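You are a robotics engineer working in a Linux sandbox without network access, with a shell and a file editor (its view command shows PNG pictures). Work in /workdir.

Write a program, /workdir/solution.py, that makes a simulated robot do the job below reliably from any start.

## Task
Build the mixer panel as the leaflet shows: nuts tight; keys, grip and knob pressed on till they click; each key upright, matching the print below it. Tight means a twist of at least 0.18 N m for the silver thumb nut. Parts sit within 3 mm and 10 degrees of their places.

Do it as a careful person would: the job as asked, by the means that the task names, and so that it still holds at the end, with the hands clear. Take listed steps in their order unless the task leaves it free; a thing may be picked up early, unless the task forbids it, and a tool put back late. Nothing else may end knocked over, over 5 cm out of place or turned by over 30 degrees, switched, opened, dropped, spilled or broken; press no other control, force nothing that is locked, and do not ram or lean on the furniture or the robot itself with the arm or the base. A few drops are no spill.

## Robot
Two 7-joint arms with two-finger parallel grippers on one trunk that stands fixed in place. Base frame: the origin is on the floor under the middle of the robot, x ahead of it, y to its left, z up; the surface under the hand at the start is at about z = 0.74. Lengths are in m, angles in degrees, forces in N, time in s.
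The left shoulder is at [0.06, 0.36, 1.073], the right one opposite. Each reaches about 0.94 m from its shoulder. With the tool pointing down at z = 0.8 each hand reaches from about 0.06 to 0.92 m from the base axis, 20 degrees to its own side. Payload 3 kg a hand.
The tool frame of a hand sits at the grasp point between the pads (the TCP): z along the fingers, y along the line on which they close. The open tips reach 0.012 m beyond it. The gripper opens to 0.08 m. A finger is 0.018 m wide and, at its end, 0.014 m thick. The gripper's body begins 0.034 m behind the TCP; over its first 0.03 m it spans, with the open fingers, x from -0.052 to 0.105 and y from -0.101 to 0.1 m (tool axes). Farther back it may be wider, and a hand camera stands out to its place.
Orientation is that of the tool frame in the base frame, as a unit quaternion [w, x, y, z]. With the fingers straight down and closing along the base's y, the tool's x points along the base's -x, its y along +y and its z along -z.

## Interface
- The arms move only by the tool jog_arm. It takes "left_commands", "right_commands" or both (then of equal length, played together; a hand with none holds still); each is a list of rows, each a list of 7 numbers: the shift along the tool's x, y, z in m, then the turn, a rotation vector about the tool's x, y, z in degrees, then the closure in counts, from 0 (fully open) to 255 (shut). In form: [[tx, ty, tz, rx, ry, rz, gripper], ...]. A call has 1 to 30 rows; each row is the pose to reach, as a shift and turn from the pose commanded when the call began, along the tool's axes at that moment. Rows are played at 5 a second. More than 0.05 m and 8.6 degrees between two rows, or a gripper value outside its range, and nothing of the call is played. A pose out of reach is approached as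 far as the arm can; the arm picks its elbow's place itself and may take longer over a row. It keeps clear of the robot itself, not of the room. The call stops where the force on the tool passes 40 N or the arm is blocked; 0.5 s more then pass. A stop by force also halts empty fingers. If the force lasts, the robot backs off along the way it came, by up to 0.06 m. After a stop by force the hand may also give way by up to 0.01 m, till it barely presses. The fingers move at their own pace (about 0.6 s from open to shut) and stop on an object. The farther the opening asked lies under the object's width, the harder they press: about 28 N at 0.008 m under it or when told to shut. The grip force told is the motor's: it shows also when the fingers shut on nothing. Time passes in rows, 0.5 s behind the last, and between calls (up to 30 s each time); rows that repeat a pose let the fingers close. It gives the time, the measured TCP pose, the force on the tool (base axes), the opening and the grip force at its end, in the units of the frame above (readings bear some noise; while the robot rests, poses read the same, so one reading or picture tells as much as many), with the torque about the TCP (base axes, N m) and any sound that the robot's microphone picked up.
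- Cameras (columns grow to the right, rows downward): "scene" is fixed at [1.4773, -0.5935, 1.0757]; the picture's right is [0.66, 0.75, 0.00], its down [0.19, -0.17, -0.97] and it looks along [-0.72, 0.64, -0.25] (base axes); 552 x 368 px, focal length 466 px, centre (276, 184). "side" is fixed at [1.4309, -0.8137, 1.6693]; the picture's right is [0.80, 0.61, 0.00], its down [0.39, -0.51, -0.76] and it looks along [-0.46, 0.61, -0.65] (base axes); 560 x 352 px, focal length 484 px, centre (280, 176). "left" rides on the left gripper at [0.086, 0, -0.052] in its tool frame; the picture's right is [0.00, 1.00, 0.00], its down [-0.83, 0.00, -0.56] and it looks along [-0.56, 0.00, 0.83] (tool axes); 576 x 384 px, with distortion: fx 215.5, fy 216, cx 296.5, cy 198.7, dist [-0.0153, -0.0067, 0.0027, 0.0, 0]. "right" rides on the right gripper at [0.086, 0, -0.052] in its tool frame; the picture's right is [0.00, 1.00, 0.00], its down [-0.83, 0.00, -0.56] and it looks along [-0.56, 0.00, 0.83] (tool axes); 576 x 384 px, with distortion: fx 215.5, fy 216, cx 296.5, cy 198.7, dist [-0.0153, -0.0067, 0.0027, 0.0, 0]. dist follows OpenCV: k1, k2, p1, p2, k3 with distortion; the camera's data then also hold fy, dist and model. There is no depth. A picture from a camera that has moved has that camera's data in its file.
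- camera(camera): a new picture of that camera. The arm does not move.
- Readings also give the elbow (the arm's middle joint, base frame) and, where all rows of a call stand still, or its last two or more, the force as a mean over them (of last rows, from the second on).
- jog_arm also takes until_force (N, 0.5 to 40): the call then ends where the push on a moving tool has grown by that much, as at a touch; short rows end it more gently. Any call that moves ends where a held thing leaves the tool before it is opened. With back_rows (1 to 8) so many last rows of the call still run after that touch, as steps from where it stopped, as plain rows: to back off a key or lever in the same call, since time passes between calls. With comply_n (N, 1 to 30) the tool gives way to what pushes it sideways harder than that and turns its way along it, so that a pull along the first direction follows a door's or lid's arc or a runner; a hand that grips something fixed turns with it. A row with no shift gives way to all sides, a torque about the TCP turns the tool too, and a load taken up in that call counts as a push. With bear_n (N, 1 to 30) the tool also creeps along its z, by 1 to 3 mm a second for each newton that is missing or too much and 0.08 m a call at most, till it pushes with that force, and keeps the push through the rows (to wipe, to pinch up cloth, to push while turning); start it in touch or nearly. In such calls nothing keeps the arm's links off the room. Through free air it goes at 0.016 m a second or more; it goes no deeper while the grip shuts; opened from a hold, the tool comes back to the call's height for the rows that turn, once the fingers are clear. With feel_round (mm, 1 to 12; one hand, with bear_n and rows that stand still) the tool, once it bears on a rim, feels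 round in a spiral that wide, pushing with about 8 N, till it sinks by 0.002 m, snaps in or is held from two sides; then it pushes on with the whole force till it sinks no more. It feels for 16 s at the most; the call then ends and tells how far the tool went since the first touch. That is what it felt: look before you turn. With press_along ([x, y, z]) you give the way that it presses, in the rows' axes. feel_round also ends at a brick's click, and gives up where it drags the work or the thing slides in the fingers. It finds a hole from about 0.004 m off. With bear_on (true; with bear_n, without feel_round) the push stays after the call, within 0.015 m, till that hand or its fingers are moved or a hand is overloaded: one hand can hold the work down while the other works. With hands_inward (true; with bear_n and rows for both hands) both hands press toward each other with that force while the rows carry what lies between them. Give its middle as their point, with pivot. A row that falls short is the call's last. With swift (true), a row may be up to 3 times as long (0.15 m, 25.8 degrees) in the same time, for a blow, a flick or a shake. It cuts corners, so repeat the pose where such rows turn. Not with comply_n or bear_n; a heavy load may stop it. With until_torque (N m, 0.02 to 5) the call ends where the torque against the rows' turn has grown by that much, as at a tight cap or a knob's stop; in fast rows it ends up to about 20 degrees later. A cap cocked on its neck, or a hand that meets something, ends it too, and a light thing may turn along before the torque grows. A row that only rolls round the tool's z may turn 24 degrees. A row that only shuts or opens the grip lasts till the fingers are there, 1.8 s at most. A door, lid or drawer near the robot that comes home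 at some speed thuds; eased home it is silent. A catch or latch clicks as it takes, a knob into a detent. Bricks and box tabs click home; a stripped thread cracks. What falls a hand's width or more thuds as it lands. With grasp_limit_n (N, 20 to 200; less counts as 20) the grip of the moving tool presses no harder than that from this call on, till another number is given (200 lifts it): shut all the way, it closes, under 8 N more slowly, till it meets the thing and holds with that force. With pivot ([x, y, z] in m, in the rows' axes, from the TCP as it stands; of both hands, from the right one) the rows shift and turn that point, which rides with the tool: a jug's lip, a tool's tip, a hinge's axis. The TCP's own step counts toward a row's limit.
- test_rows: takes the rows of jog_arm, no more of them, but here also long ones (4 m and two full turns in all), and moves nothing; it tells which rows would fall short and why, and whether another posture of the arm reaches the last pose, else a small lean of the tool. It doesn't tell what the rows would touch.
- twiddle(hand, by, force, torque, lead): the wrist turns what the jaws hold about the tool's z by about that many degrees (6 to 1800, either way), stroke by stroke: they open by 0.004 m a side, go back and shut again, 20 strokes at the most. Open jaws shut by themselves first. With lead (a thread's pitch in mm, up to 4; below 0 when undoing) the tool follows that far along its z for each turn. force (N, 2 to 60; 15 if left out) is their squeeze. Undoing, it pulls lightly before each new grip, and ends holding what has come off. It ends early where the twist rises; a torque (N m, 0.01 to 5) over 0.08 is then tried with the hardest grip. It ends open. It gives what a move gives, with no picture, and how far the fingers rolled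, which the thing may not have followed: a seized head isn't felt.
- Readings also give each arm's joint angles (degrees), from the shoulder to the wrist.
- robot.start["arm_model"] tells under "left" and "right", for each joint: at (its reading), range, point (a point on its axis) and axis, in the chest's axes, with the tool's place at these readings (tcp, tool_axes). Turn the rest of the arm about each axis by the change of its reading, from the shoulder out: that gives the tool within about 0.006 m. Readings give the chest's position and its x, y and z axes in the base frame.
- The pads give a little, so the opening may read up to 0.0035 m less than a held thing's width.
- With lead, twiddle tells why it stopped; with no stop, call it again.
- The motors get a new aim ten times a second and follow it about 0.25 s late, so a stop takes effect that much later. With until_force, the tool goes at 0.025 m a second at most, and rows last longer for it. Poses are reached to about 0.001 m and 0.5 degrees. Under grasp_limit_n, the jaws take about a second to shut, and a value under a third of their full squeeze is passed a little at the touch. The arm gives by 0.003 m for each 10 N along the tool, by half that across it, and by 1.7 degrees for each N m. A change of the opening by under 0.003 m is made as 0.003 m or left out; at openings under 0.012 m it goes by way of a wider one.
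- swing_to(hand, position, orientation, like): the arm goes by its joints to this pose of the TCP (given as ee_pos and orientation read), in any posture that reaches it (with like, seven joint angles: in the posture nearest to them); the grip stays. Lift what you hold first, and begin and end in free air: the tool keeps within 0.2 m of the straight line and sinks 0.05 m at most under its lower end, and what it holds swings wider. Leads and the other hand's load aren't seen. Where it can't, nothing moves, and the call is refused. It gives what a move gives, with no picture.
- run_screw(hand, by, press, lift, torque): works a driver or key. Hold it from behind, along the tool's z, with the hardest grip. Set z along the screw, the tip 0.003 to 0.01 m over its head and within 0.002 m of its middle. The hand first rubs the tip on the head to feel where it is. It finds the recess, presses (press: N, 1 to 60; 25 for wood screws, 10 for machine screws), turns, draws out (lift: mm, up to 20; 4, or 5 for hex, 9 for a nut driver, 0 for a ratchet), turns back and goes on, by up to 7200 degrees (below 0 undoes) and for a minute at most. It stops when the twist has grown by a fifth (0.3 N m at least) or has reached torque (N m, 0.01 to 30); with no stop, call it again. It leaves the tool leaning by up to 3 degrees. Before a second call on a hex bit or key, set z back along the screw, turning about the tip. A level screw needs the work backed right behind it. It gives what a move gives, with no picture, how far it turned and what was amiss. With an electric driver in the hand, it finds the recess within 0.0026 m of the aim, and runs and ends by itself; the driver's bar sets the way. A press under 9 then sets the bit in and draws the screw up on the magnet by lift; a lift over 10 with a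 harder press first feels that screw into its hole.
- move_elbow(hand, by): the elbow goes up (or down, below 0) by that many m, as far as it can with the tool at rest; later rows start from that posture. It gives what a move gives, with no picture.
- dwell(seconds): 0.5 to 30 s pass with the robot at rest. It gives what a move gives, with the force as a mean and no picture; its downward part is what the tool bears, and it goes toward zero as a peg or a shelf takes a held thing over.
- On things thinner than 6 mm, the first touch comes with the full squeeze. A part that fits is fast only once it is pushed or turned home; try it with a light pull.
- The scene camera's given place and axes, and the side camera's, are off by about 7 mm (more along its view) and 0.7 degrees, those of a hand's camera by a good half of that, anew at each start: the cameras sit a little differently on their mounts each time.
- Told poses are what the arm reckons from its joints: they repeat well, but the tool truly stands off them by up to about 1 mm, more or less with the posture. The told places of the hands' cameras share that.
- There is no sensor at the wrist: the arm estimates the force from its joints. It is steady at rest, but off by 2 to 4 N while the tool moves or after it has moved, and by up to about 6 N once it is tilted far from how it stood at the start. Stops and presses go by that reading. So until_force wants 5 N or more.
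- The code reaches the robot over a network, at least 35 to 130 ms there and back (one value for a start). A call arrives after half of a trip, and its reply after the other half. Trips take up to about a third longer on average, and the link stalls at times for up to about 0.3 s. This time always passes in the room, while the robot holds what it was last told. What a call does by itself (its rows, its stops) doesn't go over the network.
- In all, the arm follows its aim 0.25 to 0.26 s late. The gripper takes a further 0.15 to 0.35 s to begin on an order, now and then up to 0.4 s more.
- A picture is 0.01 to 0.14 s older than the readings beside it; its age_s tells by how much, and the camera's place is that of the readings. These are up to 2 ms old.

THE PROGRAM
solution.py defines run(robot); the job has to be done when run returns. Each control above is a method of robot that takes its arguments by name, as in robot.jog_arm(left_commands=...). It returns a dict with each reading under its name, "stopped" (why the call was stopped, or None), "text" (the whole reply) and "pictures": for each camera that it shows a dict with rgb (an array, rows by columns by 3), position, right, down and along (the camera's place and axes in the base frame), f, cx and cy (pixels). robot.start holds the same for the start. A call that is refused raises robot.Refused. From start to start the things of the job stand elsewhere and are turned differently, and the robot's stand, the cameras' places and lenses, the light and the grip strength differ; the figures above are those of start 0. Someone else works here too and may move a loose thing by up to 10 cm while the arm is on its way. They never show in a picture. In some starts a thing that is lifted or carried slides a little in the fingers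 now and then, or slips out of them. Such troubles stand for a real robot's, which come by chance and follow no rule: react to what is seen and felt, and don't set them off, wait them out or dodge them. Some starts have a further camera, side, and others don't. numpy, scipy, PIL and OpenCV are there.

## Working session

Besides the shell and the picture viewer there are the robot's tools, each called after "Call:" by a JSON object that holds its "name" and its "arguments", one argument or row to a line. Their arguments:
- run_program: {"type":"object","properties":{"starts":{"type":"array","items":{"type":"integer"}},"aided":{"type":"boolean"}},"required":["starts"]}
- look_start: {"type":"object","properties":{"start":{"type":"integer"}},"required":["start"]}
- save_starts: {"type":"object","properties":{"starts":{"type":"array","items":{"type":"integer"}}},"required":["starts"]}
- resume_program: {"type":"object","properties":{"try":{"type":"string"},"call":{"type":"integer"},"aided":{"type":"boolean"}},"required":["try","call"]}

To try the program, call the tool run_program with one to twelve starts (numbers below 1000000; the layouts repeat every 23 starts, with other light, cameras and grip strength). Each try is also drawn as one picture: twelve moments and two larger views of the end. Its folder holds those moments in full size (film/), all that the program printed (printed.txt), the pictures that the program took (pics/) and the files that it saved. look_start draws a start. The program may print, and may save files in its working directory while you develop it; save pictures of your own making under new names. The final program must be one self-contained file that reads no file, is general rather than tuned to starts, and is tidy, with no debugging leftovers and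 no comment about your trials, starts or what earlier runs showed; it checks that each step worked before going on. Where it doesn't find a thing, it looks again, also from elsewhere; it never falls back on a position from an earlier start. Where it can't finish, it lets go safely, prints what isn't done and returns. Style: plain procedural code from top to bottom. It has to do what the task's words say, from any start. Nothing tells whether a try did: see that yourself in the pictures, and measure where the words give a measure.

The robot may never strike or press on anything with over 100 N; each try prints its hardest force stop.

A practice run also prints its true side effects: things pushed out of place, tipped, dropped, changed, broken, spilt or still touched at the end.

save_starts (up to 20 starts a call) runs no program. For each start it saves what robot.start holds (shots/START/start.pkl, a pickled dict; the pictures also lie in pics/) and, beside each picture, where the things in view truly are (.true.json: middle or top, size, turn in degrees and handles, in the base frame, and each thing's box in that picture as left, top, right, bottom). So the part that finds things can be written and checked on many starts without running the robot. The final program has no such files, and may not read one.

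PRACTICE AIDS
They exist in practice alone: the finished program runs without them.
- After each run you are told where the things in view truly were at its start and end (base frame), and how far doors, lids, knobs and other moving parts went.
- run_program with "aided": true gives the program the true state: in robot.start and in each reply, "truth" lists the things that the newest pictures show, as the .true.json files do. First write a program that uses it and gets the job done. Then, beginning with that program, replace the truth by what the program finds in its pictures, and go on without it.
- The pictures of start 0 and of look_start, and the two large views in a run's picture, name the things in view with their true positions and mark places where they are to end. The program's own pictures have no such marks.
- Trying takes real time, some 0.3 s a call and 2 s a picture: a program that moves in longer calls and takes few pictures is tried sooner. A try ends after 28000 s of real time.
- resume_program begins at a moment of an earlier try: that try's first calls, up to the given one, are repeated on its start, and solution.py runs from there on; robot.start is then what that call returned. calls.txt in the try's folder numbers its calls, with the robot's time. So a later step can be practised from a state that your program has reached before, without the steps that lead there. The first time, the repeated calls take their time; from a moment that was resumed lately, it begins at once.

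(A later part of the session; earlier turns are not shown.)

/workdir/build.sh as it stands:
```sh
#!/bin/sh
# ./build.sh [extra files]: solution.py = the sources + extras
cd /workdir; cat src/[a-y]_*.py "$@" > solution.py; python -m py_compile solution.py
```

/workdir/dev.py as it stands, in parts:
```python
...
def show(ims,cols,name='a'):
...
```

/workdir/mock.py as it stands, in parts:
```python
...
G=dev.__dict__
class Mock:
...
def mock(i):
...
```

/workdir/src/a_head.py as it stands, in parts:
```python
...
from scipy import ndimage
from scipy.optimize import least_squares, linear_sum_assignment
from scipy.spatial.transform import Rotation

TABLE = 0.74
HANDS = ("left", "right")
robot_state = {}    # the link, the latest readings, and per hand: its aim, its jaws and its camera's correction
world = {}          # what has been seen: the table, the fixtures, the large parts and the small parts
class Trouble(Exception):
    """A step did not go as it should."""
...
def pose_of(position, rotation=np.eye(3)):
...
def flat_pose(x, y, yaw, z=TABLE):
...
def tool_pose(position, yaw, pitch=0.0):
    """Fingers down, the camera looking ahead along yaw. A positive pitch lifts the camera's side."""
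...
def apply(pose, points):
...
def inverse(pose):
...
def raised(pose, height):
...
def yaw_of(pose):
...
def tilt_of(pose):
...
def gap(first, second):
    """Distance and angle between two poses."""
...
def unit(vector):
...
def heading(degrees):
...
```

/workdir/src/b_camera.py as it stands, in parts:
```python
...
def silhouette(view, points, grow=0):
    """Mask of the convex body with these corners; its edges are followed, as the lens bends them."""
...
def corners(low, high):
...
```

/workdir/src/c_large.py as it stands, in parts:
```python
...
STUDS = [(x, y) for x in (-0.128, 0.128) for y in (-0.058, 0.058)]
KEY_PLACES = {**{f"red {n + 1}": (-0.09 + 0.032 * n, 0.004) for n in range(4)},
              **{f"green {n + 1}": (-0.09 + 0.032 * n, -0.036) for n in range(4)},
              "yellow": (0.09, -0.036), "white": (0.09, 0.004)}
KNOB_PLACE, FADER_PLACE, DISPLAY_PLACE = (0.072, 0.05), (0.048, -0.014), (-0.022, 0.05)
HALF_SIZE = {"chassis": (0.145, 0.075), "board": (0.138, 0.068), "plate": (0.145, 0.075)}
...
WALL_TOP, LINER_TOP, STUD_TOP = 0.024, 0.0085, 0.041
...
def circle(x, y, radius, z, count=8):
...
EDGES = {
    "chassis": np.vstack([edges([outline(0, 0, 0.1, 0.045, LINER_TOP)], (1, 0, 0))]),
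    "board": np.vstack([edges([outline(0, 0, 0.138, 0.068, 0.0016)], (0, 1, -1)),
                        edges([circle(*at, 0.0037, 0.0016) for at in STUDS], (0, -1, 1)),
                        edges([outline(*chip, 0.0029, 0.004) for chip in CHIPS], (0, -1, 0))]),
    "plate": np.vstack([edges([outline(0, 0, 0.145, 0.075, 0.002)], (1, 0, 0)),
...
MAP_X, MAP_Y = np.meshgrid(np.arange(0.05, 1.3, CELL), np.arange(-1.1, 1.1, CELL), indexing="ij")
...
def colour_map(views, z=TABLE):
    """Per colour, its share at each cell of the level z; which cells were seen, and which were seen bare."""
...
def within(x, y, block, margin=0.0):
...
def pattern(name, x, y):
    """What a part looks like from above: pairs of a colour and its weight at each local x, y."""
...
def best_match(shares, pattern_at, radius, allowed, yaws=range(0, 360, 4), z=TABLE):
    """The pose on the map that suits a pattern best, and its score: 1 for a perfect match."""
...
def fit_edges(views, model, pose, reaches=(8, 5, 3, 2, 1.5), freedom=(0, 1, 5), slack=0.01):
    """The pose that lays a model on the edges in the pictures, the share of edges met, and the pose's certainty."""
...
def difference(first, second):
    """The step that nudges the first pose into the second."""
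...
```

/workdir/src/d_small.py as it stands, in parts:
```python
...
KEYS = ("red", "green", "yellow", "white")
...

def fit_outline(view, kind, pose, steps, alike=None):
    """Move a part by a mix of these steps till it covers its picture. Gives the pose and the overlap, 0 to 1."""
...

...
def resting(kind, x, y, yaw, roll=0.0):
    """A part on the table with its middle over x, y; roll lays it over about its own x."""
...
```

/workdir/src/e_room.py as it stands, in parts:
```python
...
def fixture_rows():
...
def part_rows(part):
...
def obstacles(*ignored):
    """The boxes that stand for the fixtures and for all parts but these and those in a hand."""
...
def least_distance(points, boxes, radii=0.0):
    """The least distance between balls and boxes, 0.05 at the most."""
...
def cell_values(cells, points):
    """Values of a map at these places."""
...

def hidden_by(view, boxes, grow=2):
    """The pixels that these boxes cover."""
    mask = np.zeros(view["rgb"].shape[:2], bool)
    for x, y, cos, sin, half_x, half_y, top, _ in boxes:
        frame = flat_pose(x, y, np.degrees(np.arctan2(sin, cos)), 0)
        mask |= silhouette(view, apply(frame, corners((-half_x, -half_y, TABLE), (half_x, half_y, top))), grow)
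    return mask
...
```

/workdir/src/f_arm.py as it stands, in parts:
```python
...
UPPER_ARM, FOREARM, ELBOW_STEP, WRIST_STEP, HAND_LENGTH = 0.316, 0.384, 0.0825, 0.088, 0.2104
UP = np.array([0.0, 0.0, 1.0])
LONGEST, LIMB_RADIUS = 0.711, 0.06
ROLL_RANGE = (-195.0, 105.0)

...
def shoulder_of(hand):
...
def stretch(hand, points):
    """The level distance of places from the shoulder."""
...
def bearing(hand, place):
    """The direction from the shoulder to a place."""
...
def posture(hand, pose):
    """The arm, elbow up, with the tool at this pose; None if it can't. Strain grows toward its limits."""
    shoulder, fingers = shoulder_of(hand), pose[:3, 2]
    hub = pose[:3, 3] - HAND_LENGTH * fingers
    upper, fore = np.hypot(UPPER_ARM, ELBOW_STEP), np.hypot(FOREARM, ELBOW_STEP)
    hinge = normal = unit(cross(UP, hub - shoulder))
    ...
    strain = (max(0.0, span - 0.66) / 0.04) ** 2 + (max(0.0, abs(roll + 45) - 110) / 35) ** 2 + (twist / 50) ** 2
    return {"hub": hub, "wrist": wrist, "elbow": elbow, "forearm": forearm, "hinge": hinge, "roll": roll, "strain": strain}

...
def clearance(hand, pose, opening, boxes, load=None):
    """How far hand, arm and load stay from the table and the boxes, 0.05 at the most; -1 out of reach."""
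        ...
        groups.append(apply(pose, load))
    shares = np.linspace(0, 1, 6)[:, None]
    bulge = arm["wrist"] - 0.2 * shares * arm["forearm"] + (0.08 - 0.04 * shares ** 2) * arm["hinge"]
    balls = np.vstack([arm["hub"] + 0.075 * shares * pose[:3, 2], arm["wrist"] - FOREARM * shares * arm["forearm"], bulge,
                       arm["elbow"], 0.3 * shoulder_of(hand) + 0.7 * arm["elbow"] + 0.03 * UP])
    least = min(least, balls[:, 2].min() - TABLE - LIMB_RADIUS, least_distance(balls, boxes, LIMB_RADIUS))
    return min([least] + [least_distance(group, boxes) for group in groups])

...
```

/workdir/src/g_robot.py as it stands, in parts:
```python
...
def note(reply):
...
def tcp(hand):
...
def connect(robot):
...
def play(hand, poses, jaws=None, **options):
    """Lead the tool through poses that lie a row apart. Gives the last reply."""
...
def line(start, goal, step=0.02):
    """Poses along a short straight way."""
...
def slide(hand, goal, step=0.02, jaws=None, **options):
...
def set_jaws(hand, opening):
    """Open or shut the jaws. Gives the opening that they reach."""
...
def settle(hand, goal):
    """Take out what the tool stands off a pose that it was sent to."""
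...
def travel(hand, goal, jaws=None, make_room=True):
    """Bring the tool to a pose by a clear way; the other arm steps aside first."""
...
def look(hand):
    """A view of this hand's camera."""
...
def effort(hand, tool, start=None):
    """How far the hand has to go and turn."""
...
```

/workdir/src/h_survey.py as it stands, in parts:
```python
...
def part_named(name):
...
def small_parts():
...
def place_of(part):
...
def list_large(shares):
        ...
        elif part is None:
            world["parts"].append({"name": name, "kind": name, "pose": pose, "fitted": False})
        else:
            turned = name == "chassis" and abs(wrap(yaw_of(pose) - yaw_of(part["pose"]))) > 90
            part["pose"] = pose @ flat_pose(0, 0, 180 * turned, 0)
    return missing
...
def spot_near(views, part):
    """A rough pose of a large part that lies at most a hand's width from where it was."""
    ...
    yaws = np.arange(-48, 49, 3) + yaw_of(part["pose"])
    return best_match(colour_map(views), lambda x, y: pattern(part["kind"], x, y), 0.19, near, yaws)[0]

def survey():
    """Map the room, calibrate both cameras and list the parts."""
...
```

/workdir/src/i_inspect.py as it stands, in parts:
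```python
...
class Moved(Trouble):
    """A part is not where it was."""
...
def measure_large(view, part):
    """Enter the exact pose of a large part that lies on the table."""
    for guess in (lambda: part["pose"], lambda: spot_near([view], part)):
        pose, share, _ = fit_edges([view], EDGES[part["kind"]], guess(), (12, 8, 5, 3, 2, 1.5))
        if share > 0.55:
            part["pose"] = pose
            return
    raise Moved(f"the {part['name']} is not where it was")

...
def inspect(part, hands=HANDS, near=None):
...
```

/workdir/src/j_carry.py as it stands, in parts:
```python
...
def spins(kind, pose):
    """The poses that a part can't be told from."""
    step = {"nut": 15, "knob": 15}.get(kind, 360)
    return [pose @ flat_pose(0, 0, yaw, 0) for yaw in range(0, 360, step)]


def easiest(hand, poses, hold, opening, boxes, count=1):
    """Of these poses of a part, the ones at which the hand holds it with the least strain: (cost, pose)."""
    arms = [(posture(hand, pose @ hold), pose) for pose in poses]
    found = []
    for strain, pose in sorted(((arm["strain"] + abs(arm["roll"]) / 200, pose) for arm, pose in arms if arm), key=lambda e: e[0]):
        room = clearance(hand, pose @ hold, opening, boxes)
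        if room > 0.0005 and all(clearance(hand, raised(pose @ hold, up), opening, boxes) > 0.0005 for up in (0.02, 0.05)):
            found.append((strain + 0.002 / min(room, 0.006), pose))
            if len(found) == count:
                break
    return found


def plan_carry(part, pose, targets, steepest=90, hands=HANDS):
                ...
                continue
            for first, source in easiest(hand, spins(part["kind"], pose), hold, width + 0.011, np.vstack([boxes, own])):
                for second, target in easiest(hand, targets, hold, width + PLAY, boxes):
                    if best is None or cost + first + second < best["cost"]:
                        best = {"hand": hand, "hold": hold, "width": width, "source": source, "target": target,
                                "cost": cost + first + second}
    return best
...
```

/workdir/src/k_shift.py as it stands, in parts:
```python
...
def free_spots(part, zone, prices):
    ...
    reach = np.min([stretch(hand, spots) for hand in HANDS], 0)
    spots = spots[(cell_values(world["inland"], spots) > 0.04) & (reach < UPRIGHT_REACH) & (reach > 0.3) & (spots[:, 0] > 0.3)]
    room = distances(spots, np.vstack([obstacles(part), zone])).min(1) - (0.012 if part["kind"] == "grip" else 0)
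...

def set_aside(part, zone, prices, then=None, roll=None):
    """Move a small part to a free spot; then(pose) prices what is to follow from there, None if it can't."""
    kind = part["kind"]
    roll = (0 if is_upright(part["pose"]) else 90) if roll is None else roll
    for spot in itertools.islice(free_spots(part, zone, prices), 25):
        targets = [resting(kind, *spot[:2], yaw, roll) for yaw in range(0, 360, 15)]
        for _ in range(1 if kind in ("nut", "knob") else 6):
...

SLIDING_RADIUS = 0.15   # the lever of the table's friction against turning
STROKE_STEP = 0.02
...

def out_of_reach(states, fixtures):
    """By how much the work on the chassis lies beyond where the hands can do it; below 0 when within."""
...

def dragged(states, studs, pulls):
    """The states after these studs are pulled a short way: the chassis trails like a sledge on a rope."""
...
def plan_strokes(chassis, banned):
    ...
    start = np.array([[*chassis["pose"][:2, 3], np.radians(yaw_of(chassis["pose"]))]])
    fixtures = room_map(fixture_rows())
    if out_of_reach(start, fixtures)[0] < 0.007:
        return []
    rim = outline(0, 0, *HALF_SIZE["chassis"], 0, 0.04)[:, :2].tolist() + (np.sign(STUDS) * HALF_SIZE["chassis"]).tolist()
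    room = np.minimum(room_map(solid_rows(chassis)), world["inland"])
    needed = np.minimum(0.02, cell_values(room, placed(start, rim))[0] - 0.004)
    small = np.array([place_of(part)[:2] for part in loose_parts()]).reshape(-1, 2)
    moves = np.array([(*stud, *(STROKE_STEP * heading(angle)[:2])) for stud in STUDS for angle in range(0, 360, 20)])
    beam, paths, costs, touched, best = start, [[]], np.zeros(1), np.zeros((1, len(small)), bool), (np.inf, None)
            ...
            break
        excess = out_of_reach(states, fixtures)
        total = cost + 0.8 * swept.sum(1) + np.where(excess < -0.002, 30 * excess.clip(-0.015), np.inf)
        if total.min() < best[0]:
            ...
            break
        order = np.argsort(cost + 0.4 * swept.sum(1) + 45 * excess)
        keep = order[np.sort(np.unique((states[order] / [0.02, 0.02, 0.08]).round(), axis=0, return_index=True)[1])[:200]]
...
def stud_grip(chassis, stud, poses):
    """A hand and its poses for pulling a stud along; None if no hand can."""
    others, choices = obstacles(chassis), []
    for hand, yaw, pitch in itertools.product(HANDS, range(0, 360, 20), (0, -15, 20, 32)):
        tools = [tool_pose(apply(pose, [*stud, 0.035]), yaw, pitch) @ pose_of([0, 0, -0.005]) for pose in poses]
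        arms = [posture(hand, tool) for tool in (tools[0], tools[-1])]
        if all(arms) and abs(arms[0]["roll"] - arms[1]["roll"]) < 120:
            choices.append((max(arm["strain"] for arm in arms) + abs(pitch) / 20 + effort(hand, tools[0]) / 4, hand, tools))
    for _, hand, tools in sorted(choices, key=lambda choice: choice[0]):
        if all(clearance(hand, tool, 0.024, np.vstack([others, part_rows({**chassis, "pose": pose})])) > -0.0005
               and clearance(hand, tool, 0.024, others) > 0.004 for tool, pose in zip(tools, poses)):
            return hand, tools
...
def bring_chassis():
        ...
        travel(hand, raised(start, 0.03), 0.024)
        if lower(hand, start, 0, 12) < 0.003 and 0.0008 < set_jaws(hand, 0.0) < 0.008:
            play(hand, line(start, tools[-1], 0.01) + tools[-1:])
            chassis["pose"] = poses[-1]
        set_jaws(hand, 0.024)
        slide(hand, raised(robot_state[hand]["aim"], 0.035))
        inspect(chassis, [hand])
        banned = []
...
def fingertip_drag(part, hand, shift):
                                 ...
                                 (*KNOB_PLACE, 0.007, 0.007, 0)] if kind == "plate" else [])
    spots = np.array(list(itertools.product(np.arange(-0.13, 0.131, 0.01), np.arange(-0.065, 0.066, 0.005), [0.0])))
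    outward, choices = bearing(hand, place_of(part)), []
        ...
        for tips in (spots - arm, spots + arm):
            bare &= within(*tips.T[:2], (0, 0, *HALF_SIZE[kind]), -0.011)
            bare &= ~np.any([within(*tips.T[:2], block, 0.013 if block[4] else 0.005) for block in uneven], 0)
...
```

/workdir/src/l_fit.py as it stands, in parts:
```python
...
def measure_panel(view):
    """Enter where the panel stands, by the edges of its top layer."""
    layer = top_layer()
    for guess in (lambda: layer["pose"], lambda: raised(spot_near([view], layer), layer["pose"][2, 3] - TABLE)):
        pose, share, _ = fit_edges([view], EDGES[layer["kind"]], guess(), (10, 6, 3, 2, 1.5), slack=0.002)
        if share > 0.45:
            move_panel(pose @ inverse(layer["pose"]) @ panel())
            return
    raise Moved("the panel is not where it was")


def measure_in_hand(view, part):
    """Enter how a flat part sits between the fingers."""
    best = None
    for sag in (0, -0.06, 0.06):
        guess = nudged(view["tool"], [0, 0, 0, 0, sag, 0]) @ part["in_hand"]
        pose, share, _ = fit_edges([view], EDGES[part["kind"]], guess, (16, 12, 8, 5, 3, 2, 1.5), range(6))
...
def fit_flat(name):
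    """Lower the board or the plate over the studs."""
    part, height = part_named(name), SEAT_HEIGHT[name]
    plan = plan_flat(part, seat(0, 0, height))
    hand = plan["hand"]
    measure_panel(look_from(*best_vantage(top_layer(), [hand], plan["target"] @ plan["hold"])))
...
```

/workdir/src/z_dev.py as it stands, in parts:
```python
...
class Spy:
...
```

```bash
cd /workdir && python - <<'EOF'
def sub(f,a,b):
    s=open(f).read(); assert a in s,(f,a); open(f,'w').write(s.replace(a,b))
sub('src/k_shift.py','SLIDING_RADIUS = 0.15 ','SLIDING_RADIUS = 0.135')
sub('src/i_inspect.py','''    for guess in (lambda: part["pose"], lambda: spot_near([view], part)):
        pose, share, _ = fit_edges([view], EDGES[part["kind"]], guess(), (12, 8, 5, 3, 2, 1.5))
        if share > 0.55:
            part["pose"] = pose
            return
    raise Moved(f"the {part['name']} is not where it was")''','''    fits = [fit_edges([view], EDGES[part["kind"]], guess, (12, 8, 5, 3, 2, 1.5))
            for guess in (spot_near([view], part), part["pose"])]
    pose, share, _ = fits[int(fits[1][1] > fits[0][1] + 0.1)]
    if share < 0.55:
        raise Moved(f"the {part['name']} is not where it was")
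    part.update(pose=pose, exact=True)''')
sub('src/k_shift.py','''    others, choices = obstacles(chassis), []
    for hand, yaw, pitch in itertools.product(HANDS, range(0, 360, 20), (0, -15, 20, 32)):
        tools = [tool_pose(apply(pose, [*stud, 0.035]), yaw, pitch) @ pose_of([0, 0, -0.005]) for pose in poses]
        arms = [posture(hand, tool) for tool in (tools[0], tools[-1])]
        if all(arms) and abs(arms[0]["roll"] - arms[1]["roll"]) < 120:
            choices.append((max(arm["strain"] for arm in arms) + abs(pitch) / 20 + effort(hand, tools[0]) / 4, hand, tools))''',
'''    others, choices = obstacles(chassis), []
    way = unit(apply(poses[-1], [*stud, 0]) - apply(poses[0], [*stud, 0]))
    for hand, yaw, pitch in itertools.product(HANDS, range(0, 360, 15), (0, -15, 20, 32)):
        tools = [tool_pose(apply(pose, [*stud, 0.033]), yaw, pitch) @ pose_of([0, 0, -0.005]) for pose in poses]
        arms = [posture(hand, tool) for tool in (tools[0], tools[-1])]
        along_pads = abs(way @ heading(yaw))
        if all(arms) and abs(arms[0]["roll"] - arms[1]["roll"]) < 120:
            choices.append((max(arm["strain"] for arm in arms) + abs(pitch) / 20 + effort(hand, tools[0]) / 4
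                            + 4 * along_pads ** 2, hand, tools))''')
sub('src/k_shift.py','''        if lower(hand, start, 0, 12) < 0.003 and 0.0008 < set_jaws(hand, 0.0) < 0.008:
            play(hand, line(start, tools[-1], 0.01) + tools[-1:])
            chassis["pose"] = poses[-1]
        set_jaws(hand, 0.024)
        slide(hand, raised(robot_state[hand]["aim"], 0.035))
        inspect(chassis, [hand])''','''        pinched = lower(hand, start, 0, 12) < 0.003 and 0.0008 < set_jaws(hand, 0.0) < 0.008
        if pinched:
            play(hand, line(start, tools[-1], 0.012) + tools[-1:])
            chassis["pose"] = poses[np.argmin([gap(tool, tcp(hand))[0] for tool in tools])]
        set_jaws(hand, 0.024)
        slide(hand, raised(robot_state[hand]["aim"], 0.035))
        if not pinched:
            raise Moved("the chassis' stud is not between the fingers")
        inspect(chassis, [hand])''')
sub('src/e_room.py','''def hidden_by(view, boxes, grow=2):
    """The pixels that these boxes cover."""''','''def hidden_by(view, boxes, grow=2, floor=TABLE):
    """The pixels that these boxes cover, from a level up."""''')
sub('src/e_room.py','''    for x, y, cos, sin, half_x, half_y, top, _ in boxes:''','''    for x, y, cos, sin, half_x, half_y, top, _ in boxes[boxes[:, 6] > floor]:''')
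sub('src/e_room.py','corners((-half_x, -half_y, TABLE), (half_x, half_y, top))','corners((-half_x, -half_y, floor), (half_x, half_y, top))')
sub('src/h_survey.py','''            world["parts"].append({"name": name, "kind": name, "pose": pose, "fitted": False})''','''            world["parts"].append({"name": name, "kind": name, "pose": pose, "exact": False, "fitted": False})''')
sub('src/h_survey.py','''            part["pose"] = pose @ flat_pose(0, 0, 180 * turned, 0)''','''            part.update(pose=pose @ flat_pose(0, 0, 180 * turned, 0), exact=False)''')
sub('src/l_fit.py','''    part, height = part_named(name), SEAT_HEIGHT[name]
''','''    part, height = part_named(name), SEAT_HEIGHT[name]
    inspect(part)
''')
EOF
cat > t3.py <<'EOF'
import mock, sys, traceback
from mock import *
import dev
i=int(sys.argv[1]); m=mock(i)
try: bring_chassis(); fit_flat('board'); fit_flat('plate'); print('ok')
except Trouble as e:
    print(e); tb=sys.exc_info()[2]
    while tb.tb_next: tb=tb.tb_next
    L=tb.tb_frame.f_locals
    import matplotlib; matplotlib.use('Agg')
EOF
cat > plot.py <<'EOF'
from dev import *
def plot(extra=(),name='map',pts=()):
    S=700; im=np.full((int(1.0*S),int(1.7*S),3),255,np.uint8)
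    px=lambda p:(int((0.85-p[1])*S),int((1.2-p[0])*S))
    def box(r,col):
        x,y,c,s,a,b=r[:6]; P=[(x+c*u*a-s*v*b,y+s*u*a+c*v*b) for u,v in((1,1),(1,-1),(-1,-1),(-1,1))]
        cv2.polylines(im,[np.array([px(p) for p in P])],True,col,1)
    for r in obstacles(): box(r,(0,0,0))
    for r in extra: box(r,(255,0,0))
    for p in small_parts(): cv2.putText(im,p['kind'][:2],px(place_of(p)),0,.4,(0,0,255))
    for p in pts: cv2.circle(im,px(p),2,(0,160,0),-1)
    for h in HANDS: cv2.circle(im,px(shoulder_of(h)),int(.775*S),(200,200,0),1)
    show([im],1,name)
EOF
(timeout 500 python mock.py 1 2 3 5 8 > m1.txt 2>&1 &  timeout 500 python mock.py 12 14 16 20 23 > m2.txt 2>&1; wait); grep -hE "^[0-9]|Trouble:" m1.txt m2.txt | cut -c1-100
```

```text
1 chassis 44 89 3.7
1 board 58 122 1.4
1 plate 72 157 1.8
2 chassis 63 133 6.4
2 board 83 184 2.2
2 plate 103 235 2.3
3 chassis 128 273 16.2
3 board 147 318 2.3
3 plate 162 359 1.8
5 chassis 138 280 12.5
5 board 157 317 2.2
5 plate Traceback (most recent call last):
dev.Trouble: no hand can take the plate to its place
8 chassis 0 0 0.0
8 board 13 30 2.0
8 plate 27 70 1.9
12 chassis 44 87 4.0
12 board Traceback (most recent call last):
dev.Trouble: the board can't be drawn closer
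14 chassis 0 0 0.0
14 board 13 36 1.9
14 plate 27 72 1.9
16 chassis Traceback (most recent call last):
dev.Trouble: the chassis can't be brought into reach
20 chassis Traceback (most recent call last):
dev.Trouble: a small part can't be moved out of the way
23 chassis 46 109 7.6
23 board 65 149 2.2
23 plate 79 186 1.6
```

```bash
cd /workdir && cat > t3.py <<'EOF'
import mock, sys, traceback, dev, plot
from mock import *
ims=[]
for i in map(int,sys.argv[1:]):
    m=mock(i); ex=[]
    try: bring_chassis(); fit_flat('board'); fit_flat('plate'); print('ok')
    except Trouble as e:
        print(i,e); tb=sys.exc_info()[2]
        while tb.tb_next: tb=tb.tb_next
        L=tb.tb_frame.f_locals
        if 'zone' in L: ex=L['zone']
        if 'choices' in L: print(len(L['choices']))
        if 'banned' in L: print(L['banned'])
        if 'reserved' in L: print([(p['kind'],place_of(p).round(3)) for p in in_the_way(ex)])
    plot.plot(ex); ims.append(cv2.resize(cv2.imread('v/map.png')[...,::-1],None,fx=.62,fy=.62,interpolation=cv2.INTER_AREA))
show(ims,2,'map')
EOF
python t3.py 5 12 16 20
```

```text
5 no hand can take the plate to its place
8424
12 the board can't be drawn closer
74
16 the chassis can't be brought into reach
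[]
20 a small part can't be moved out of the way
[('red', array([0.562, 0.026, 0.748]))]
```

View /workdir/v/map.png

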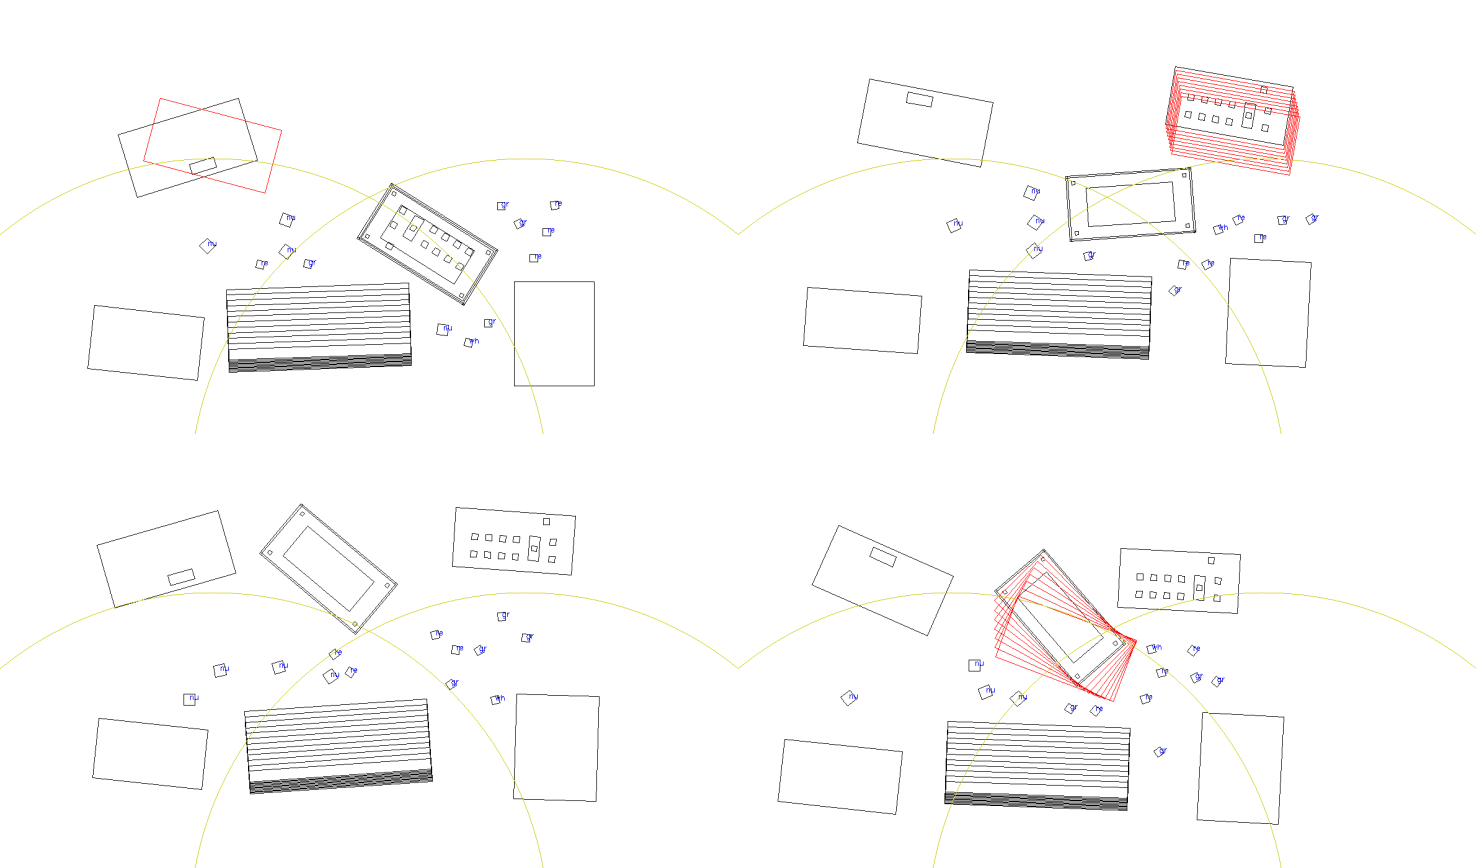

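```bash
cd /workdir && python - <<'EOF'
def sub(f,a,b):
    s=open(f).read(); assert a in s,(f,a); open(f,'w').write(s.replace(a,b))
sub('src/a_head.py','from scipy.optimize import least_squares, linear_sum_assignment\n','from scipy.optimize import least_squares\nfrom scipy.spatial import KDTree\n')
sub('src/f_arm.py','''    shares = np.linspace(0, 1, 6)[:, None]
    bulge = arm["wrist"] - 0.2 * shares * arm["forearm"] + (0.08 - 0.04 * shares ** 2) * arm["hinge"]
    balls = np.vstack([arm["hub"] + 0.075 * shares * pose[:3, 2], arm["wrist"] - FOREARM * shares * arm["forearm"], bulge,
                       arm["elbow"], 0.3 * shoulder_of(hand) + 0.7 * arm["elbow"] + 0.03 * UP])
    least = min(least, balls[:, 2].min() - TABLE - LIMB_RADIUS, least_distance(balls, boxes, LIMB_RADIUS))
''','''    least = min(least, arm["limbs"][:, 2].min() - TABLE - LIMB_RADIUS, least_distance(arm["limbs"], boxes, LIMB_RADIUS))
''')
sub('src/f_arm.py','''    return {"hub": hub, "wrist": wrist, "elbow": elbow, "forearm": forearm, "hinge": hinge, "roll": roll, "strain": strain}''',
'''    limbs = np.vstack([hub + 0.075 * SIXTHS * fingers, wrist - FOREARM * SIXTHS * forearm, elbow,
                       wrist - 0.2 * SIXTHS * forearm + (0.08 - 0.04 * SIXTHS ** 2) * hinge,
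                       0.3 * shoulder + 0.7 * elbow + 0.03 * UP])
    return {"elbow": elbow, "limbs": limbs, "roll": roll, "strain": strain}''')
sub('src/f_arm.py','ROLL_RANGE =','SIXTHS = np.linspace(0, 1, 6)[:, None]\nROLL_RANGE =')
sub('src/f_arm.py','Strain grows toward its limits."""','''Strain grows toward its limits.

    The limbs are the middles of balls that make up the wrist, the forearm with its bulge, and the elbow.
    """''')
s=open('src/k_shift.py').read()
a=s.index('def out_of_reach'); b=s.index('def dragged')
s=s[:a]+'''def work_margin(hand):
    """Per cell, by how much the hand can work there with the fingers straight down; below 0 where it can't."""
    if ("margin", hand) not in world:
        fixtures, cells = np.array(fixture_rows()).reshape(-1, 8), np.stack([MAP_X, MAP_Y], -1)
        coarse = np.full(MAP_X[::5, ::5].shape, 0.05, np.float32)
        for cell in map(tuple, np.argwhere(stretch(hand, cells[::5, ::5]) < UPRIGHT_REACH + 0.03)):
            place = np.append(cells[::5, ::5][cell], TABLE + 0.04)
            arm = posture(hand, tool_pose(place, bearing(hand, place)))
            if arm is not None:
                coarse[cell] = least_distance(arm["limbs"], fixtures, LIMB_RADIUS)
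        world["margin", hand] = np.min([ndimage.map_coordinates(coarse, np.indices(MAP_X.shape) / 5, order=1, mode="nearest") - 0.01,
                                        UPRIGHT_REACH - stretch(hand, cells), stretch(hand, cells) - 0.3, MAP_X - 0.27,
                                        room_map(fixtures) - 0.068], 0)
    return world["margin", hand]


def out_of_reach(states):
    """By how much the work on the chassis lies beyond where the hands can do it; below 0 when within."""
    either = np.maximum(*map(work_margin, HANDS))
    margins = [cell_values(either, placed(states, STUDS + list(KEY_PLACES.values()) + [KNOB_PLACE])).min(1)]
    for name, handle in HANDLES.items():
        part = part_named(name)
        if not part["fitted"]:
            place = apply(part["pose"], [*handle, 0])
            hands = [hand for hand in HANDS if cell_values(work_margin(hand), place) > 0.02] \\
                or [min(HANDS, key=lambda hand: stretch(hand, place))]
            margins.append(np.max([cell_values(work_margin(hand), placed(states, [handle])[:, 0]) for hand in hands], 0))
    return -np.min(margins, 0)


def spread(states):
    """States as points whose distance tells how far the studs have to go."""
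    return np.c_[states[:, :2], 0.14 * np.cos(states[:, 2]), 0.14 * np.sin(states[:, 2])]


'''+s[b:]
s=s.replace('''    fixtures = room_map(fixture_rows())
    if out_of_reach(start, fixtures)[0] < 0.007:
        return []
''','''    if out_of_reach(start)[0] < 0.004:
        return []
    fixtures = room_map(fixture_rows())
''')
s=s.replace('''    small = np.array([place_of(part)[:2] for part in loose_parts()]).reshape(-1, 2)
''','''    goals = np.stack(np.meshgrid(np.arange(0.3, 0.85, 0.01), np.arange(-0.5, 0.5, 0.02), np.radians(range(0, 360, 6))), -1)
    goals = goals.reshape(-1, 3)[out_of_reach(goals.reshape(-1, 3)) < -0.002]
    goals = KDTree(spread(np.vstack([goals[cell_values(room, placed(goals, rim)).min(1) > 0.02], [9, 9, 0]])))
    small = np.array([place_of(part)[:2] for part in loose_parts()]).reshape(-1, 2)
''')
s=s.replace('excess = out_of_reach(states, fixtures)','excess = out_of_reach(states)')
s=s.replace('np.where(excess < -0.002, 30 * excess.clip(-0.015), np.inf)','np.where(excess < -0.002, 60 * excess.clip(-0.015), np.inf)')
s=s.replace('order = np.argsort(cost + 0.4 * swept.sum(1) + 45 * excess)','order = np.argsort(cost + 0.4 * swept.sum(1) + 35 * goals.query(spread(states))[0])')
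s=s.replace('np.arange(-0.065, 0.066, 0.005)','np.arange(-0.0675, 0.068, 0.0025)').replace('(0, 0, *HALF_SIZE[kind]), -0.011)','(0, 0, *HALF_SIZE[kind]), -0.007)')
open('src/k_shift.py','w').write(s)
sub('src/j_carry.py','''    """The poses that a part can't be told from."""
    step = {"nut": 15, "knob": 15}.get(kind, 360)
    return [pose @ flat_pose(0, 0, yaw, 0) for yaw in range(0, 360, step)]''','''    """The poses that a part can't be told from, or that closing jaws turn it into."""
    yaws = (0, -12, 12, -24, 24) if kind in KEYS else range(0, 360, 15 if kind in ("nut", "knob") else 360)
    return [pose @ flat_pose(0, 0, yaw, 0) for yaw in yaws]''')
sub('src/j_carry.py','''def easiest(hand, poses, hold, opening, boxes, count=1):
    """Of these poses of a part, the ones at which the hand holds it with the least strain: (cost, pose)."""
    arms = [(posture(hand, pose @ hold), pose) for pose in poses]
    found = []
    for strain, pose in sorted(((arm["strain"] + abs(arm["roll"]) / 200, pose) for arm, pose in arms if arm), key=lambda e: e[0]):
        room = clearance(hand, pose @ hold, opening, boxes)
        if room > 0.0005 and all(clearance(hand, raised(pose @ hold, up), opening, boxes) > 0.0005 for up in (0.02, 0.05)):
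            found.append((strain + 0.002 / min(room, 0.006), pose))
            if len(found) == count:
                break
    return found
''','''def easiest(hand, poses, hold, opening, boxes, per_degree=0.0):
    """Of these poses of a part, the one at which the hand holds it best, and the cost; None if it can't.

    A cost per degree makes it keep to the first pose.
    """
    arms = [(posture(hand, pose @ hold), pose) for pose in poses]
    costs = [(arm["strain"] + abs(arm["roll"]) / 200 + per_degree * gap(pose, poses[0])[1], pose) for arm, pose in arms if arm]
    for cost, pose in sorted(costs, key=lambda entry: entry[0]):
        room = clearance(hand, pose @ hold, opening, boxes)
        if room > 0.0005 and all(clearance(hand, raised(pose @ hold, up), opening, boxes) > 0.0005 for up in (0.02, 0.05)):
            return pose, cost + 0.002 / min(room, 0.006)
    return None
''')
sub('src/j_carry.py','''            for first, source in easiest(hand, spins(part["kind"], pose), hold, width + 0.011, np.vstack([boxes, own])):
                for second, target in easiest(hand, targets, hold, width + PLAY, boxes):
                    if best is None or cost + first + second < best["cost"]:
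                        best = {"hand": hand, "hold": hold, "width": width, "source": source, "target": target,
                                "cost": cost + first + second}''','''            source = easiest(hand, spins(part["kind"], pose), hold, width + 0.011, np.vstack([boxes, own]),
                             0.08 * (part["kind"] in KEYS))
            target = source and easiest(hand, targets, hold, width + PLAY, boxes)
            if target and (best is None or cost + source[1] + target[1] < best["cost"]):
                best = {"hand": hand, "hold": hold, "width": width, "source": source[0], "target": target[0],
                        "cost": cost + source[1] + target[1]}''')
EOF
(timeout 500 python mock.py 1 2 3 5 8 > m1.txt 2>&1 &  timeout 500 python mock.py 12 14 16 20 23 > m2.txt 2>&1; wait); grep -hE "^[0-9]|Trouble:|Error" m1.txt m2.txt | cut -c1-100
```

```text
1 chassis 44 89 6.1
1 board 58 122 1.6
1 plate 72 157 2.2
2 chassis 91 195 14.5
2 board 111 247 2.6
2 plate 131 298 2.5
3 chassis 88 193 14.1
3 board 107 240 2.1
3 plate 121 276 1.9
5 chassis 99 197 12.4
5 board 128 263 3.0
5 plate 148 316 2.4
8 chassis 0 0 0.9
8 board 13 30 2.2
8 plate 27 70 2.1
12 chassis 53 107 7.4
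12 board 74 166 2.6
12 plate 95 224 2.6
14 chassis 0 0 1.0
14 board 13 36 2.3
14 plate 27 72 2.3
16 chassis 132 285 24.3
16 board 160 356 3.1
16 plate 180 409 2.3
20 chassis 54 113 6.9
20 board 68 143 1.3
20 plate 88 192 2.8
23 chassis 59 141 30.7
23 board 78 186 2.7
23 plate 92 223 1.6
```

```bash
cd /workdir
python - <<'EOF'
def sub(f,a,b):
    s=open(f).read(); assert a in s,(f,a); open(f,'w').write(s.replace(a,b))
sub('src/l_fit.py','''    layer = top_layer()
    for guess in (lambda: layer["pose"], lambda: raised(spot_near([view], layer), layer["pose"][2, 3] - TABLE)):
        pose, share, _ = fit_edges([view], EDGES[layer["kind"]], guess(), (10, 6, 3, 2, 1.5), slack=0.002)
        if share > 0.45:
            move_panel(pose @ inverse(layer["pose"]) @ panel())
            return
    raise Moved("the panel is not where it was")''','''    layer = top_layer()
    if layer["kind"] == "chassis":
        return measure_large(view, layer)
    standing = np.array([row for part in world["parts"] if part["fitted"] for row in part_rows(part)])
    hidden = hidden_by(view, standing, 2, layer["pose"][2, 3] + 0.004)
    if robot_state[view["hand"]]["load"] is not None:
        hidden |= silhouette(view, apply(view["tool"], robot_state[view["hand"]]["load"]), 6)
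    open_view = {**view, "free": view["free"] * ~hidden}
    for guess in (lambda: layer["pose"], lambda: spot_near([view], layer)):
        pose, share, _ = fit_edges([open_view], EDGES[layer["kind"]], guess(), (10, 6, 3, 2, 1.5), slack=0.002)
        log("panel", share, mm(difference(layer["pose"], pose)))
        if share > 0.4:
            return move_panel(pose @ inverse(layer["pose"]) @ panel())
    raise Moved("the panel is not where it was")''')
sub('src/h_survey.py','''    return best_match(colour_map(views), lambda x, y: pattern(part["kind"], x, y), 0.19, near, yaws)[0]''',
'''    level = part["pose"][2, 3]
    return best_match(colour_map(views, level), lambda x, y: pattern(part["kind"], x, y), 0.19, near, yaws, level)[0]''')
sub('src/k_shift.py','''(reach < UPRIGHT_REACH) & (reach > 0.3)''','''(reach < 0.84) & (reach > 0.3)''')
sub('src/k_shift.py','''def set_aside(part, zone, prices, then=None, roll=None):
    """Move a small part to a free spot; then(pose) prices what is to follow from there, None if it can't."""
    kind = part["kind"]
    roll = (0 if is_upright(part["pose"]) else 90) if roll is None else roll
    for spot in itertools.islice(free_spots(part, zone, prices), 25):
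        targets = [resting(kind, *spot[:2], yaw, roll) for yaw in range(0, 360, 15)]''','''def set_aside(part, zone, prices, then=None, rolls=None):
    """Move a small part to a free spot; then(pose) tells whether what is to follow can be done from there."""
    kind = part["kind"]
    rolls = rolls or [0 if is_upright(part["pose"]) else 90]
    for spot in itertools.islice(free_spots(part, zone, prices), 25):
        targets = [resting(kind, *spot[:2], yaw, roll) for yaw in range(0, 360, 15) for roll in rolls]''')
EOF
cat > src/m_small.py <<'EOF'


# ---------------------------------------------------------------- fitting the small parts

# Above the table: the top of the peg that a part goes on, and the part's underside when it is home.
PEG_TOP = {**dict.fromkeys(KEYS, 0.036), "nut": STUD_TOP, "knob": 0.041, "grip": 0.063}
HOME = {**dict.fromkeys(KEYS, 0.028), "nut": 0.026, "knob": 0.028, "grip": 0.051}
IN_HAND = np.array([[0.003, 0, 0, 0, 0, 0], [0, 0.003, 0, 0, 0, 0], [0, 0, 0.003, 0, 0, 0]])


def seats(part, place):
    """The poses in which a part is right at its place on the panel."""
    step = {"nut": 15, "knob": 15, "grip": 180}.get(part["kind"], 360)
    return [seat(*place, HOME[part["kind"]]) @ flat_pose(0, 0, yaw, 0) for yaw in range(0, 360, step)]


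def plan_small(part, targets):
    """A plan to carry a small part to one of the targets; it is stood up or passed over first where it has to be."""
    zone = np.array([footprint_row("chassis", panel(), 0.012)])
    for _ in range(5):
        upright = is_upright(part["pose"])
        plan = plan_carry(part, part["pose"], targets, 24) if upright else None
        if plan is not None and plan["cost"] < 5:
            return plan
        hand = min(HANDS, key=lambda hand: stretch(hand, targets[0][:3, 3]))
        first = min(HANDS, key=lambda hand: stretch(hand, place_of(part)))

        def prices(spots):
            return 0.2 * np.linalg.norm(spots - place_of(part), axis=1) \
                + sum(3 * (stretch(arm, spots) - 0.72).clip(0) for arm in (first, hand if upright else first))

        def then(pose):
            after = plan_carry(part, flat_pose(*pose[:2, 3], yaw_of(pose)), targets, 24)
            return after is not None and (plan is None or after["cost"] < plan["cost"] - 1)
        if upright and not set_aside(part, zone, prices, then):
            if plan is not None:
                return plan
            break
        if not upright and not (set_aside(part, zone, prices, then, (10, -10)) or set_aside(part, zone, prices, None, (10, -10))
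                                or set_aside(part, zone, prices)):
            break
    raise Trouble(f"no hand can bring the {part['name']} to its place")


def bring_over(part, place):
    """Take a small part and hold it right over its peg. Gives the plan and the tool's pose for when it is home."""
    plan = plan_small(part, seats(part, place))
    hand, kind = plan["hand"], part["kind"]
    relative, hover = inverse(panel()) @ plan["target"], PEG_TOP[kind] - HOME[kind] + 0.006
    take(part, plan)
    travel(hand, raised(panel() @ relative @ plan["hold"], hover))
    view = look(hand)
    measure_panel(view)
    pose, overlap = fit_outline(view, kind, view["tool"] @ part["in_hand"], IN_HAND)
    log("in hand", overlap, mm(difference(view["tool"] @ part["in_hand"], pose)), mm(difference(inverse(plan["hold"]), part["in_hand"])))
    tool = panel() @ relative @ inverse(part["in_hand"])
    slide(hand, raised(tool, hover))
    settle(hand, raised(tool, hover))
    return plan, tool


def push(hand, force):
    """Bear straight down for a while. Tells whether something clicked."""
    start = robot_state[hand]["aim"]
    reply = play(hand, [start] * 8, bear_n=force, press_along=[float(value) for value in -start[2, :3]])
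    return "click" in reply["text"].lower()


def press_on(part):
    """Put a key, the knob or the grip on its peg and press it till it clicks."""
    place = {"knob": KNOB_PLACE, "grip": FADER_PLACE, **KEY_PLACES}[part["name"]]
    plan, tool = bring_over(part, place)
    hand = plan["hand"]
    above = lower(hand, tool, 0.004)
    log("touch", part["name"], mm(above))
    clicked = push(hand, 28)
    log("pushed", clicked, mm(tcp(hand)[2, 3] - tool[2, 3]))
    look(hand)
    let_go(part, plan["width"])
    part.update(fitted=True, pose=tool @ part["in_hand"])
    look(hand)


def screw_on(nut, stud):
    """Put a nut on a stud and turn it tight."""
    plan, tool = bring_over(nut, stud)
    hand = plan["hand"]
    above = lower(hand, tool, 0.0)
    log("touch", mm(above), tilt_of(tool))
    look(hand)
    nut.update(held=None, fitted=True, pose=plan["target"])
    robot_state[hand]["load"] = None
    for by in (360, 720, 1800, 1800):
        reply = note(robot_state["robot"].twiddle(hand=hand, by=by, force=15, torque=0.25, lead=1.0))
        look(hand)
        if "twist" in reply["text"]:
            break
    robot_state[hand]["aim"] = tcp(hand)
    slide(hand, raised(tcp(hand), 0.04), jaws=0.036)
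    look(hand)


def next_part(kind):
    """A loose part of this kind, seen from close by."""
    for _ in range(20):
        found = [part for part in loose_parts() if part["kind"] == kind] \
            or [part for part in loose_parts() if kind == "white" and part["kind"] == "nut" and not part["exact"]]
        if not found:
            break
        part = min(found, key=lambda part: np.linalg.norm(place_of(part) - panel()[:3, 3]))
        if part["exact"]:
            return part
        inspect(part)
    raise Moved(f"no {kind} part is in sight")
EOF
cat > x2.py <<'EOF'
def run(robot):
    connect(Spy(robot))
    try:
        survey(); checkpoint('survey')
        c = part_named('chassis'); inspect(c); find_front(c); log('chassis', brief(c['pose'])); checkpoint('front')
        bring_chassis(); log('chassis', brief(c['pose'])); checkpoint('chassis')
        fit_flat('board'); checkpoint('board')
        fit_flat('plate'); checkpoint('plate')
        screw_on(next_part('nut'), STUDS[0]); checkpoint('nut')
        for k in ('red', 'green', 'knob', 'grip'): press_on(next_part(k)); checkpoint(k)
    except Exception: log(traceback.format_exc()); print(traceback.format_exc()[-200:]); checkpoint('end')
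EOF
cat > t4.py <<'EOF'
import mock, sys, traceback, dev, plot
from mock import *
G['fit_outline']=lambda v,k,p,*a:(p,1)
Mock.twiddle=lambda s,**k: dict(s.reply(),text='twist')
for i in map(int,sys.argv[1:]):
    m=mock(i)
    for k in ('red','green'):
        for n,p in enumerate(p for p in small_parts() if p['kind']==k): p['name']=f'{k} {n+1}'
    # the parts that the truth lacks
    for kind,(x,y),yaw,roll in (('grip',(.72,.42),i*37,90),('knob',(.6,.45),0,0),('yellow',(.65,-.52),20,0)):
        world['parts'].append(dict(kind=kind,name=kind,pose=resting(kind,x,y,yaw,roll),exact=True,fitted=False))
    steps=[('chassis',bring_chassis),('board',lambda:fit_flat('board')),('plate',lambda:fit_flat('plate'))]
    steps+=[('nut',lambda s=s:screw_on(next_part('nut'),s)) for s in STUDS]+[(k,lambda k=k:press_on(next_part(k))) for k in ['red']*4+['green']*4+['yellow','white','knob','grip']]
    out=[]
    for name,f in steps:
        t0=time.time(); c=m.calls
        try: f(); out.append(f'{name[:3]}{m.calls-c}/{time.time()-t0:.0f}')
        except Trouble as e: out.append(f'\n   {name}: {e}\n'); plot.plot(name=f'map{i}'); break
    print(i,*out,flush=True)
EOF
timeout 200 python t4.py 8 2>&1 | tail -20;  ./build.sh src/z_dev.py x2.py
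```

```text
8 cha0/1 boa13/2 pla14/2 nut9/1 nut9/1 nut9/1 nut9/1 red11/1 red12/1 red11/1 red20/2 gre11/1 gre11/1 gre11/1 gre11/1 yel12/1 whi11/1 kno12/1 
   grip: no hand can bring the grip to its place
```

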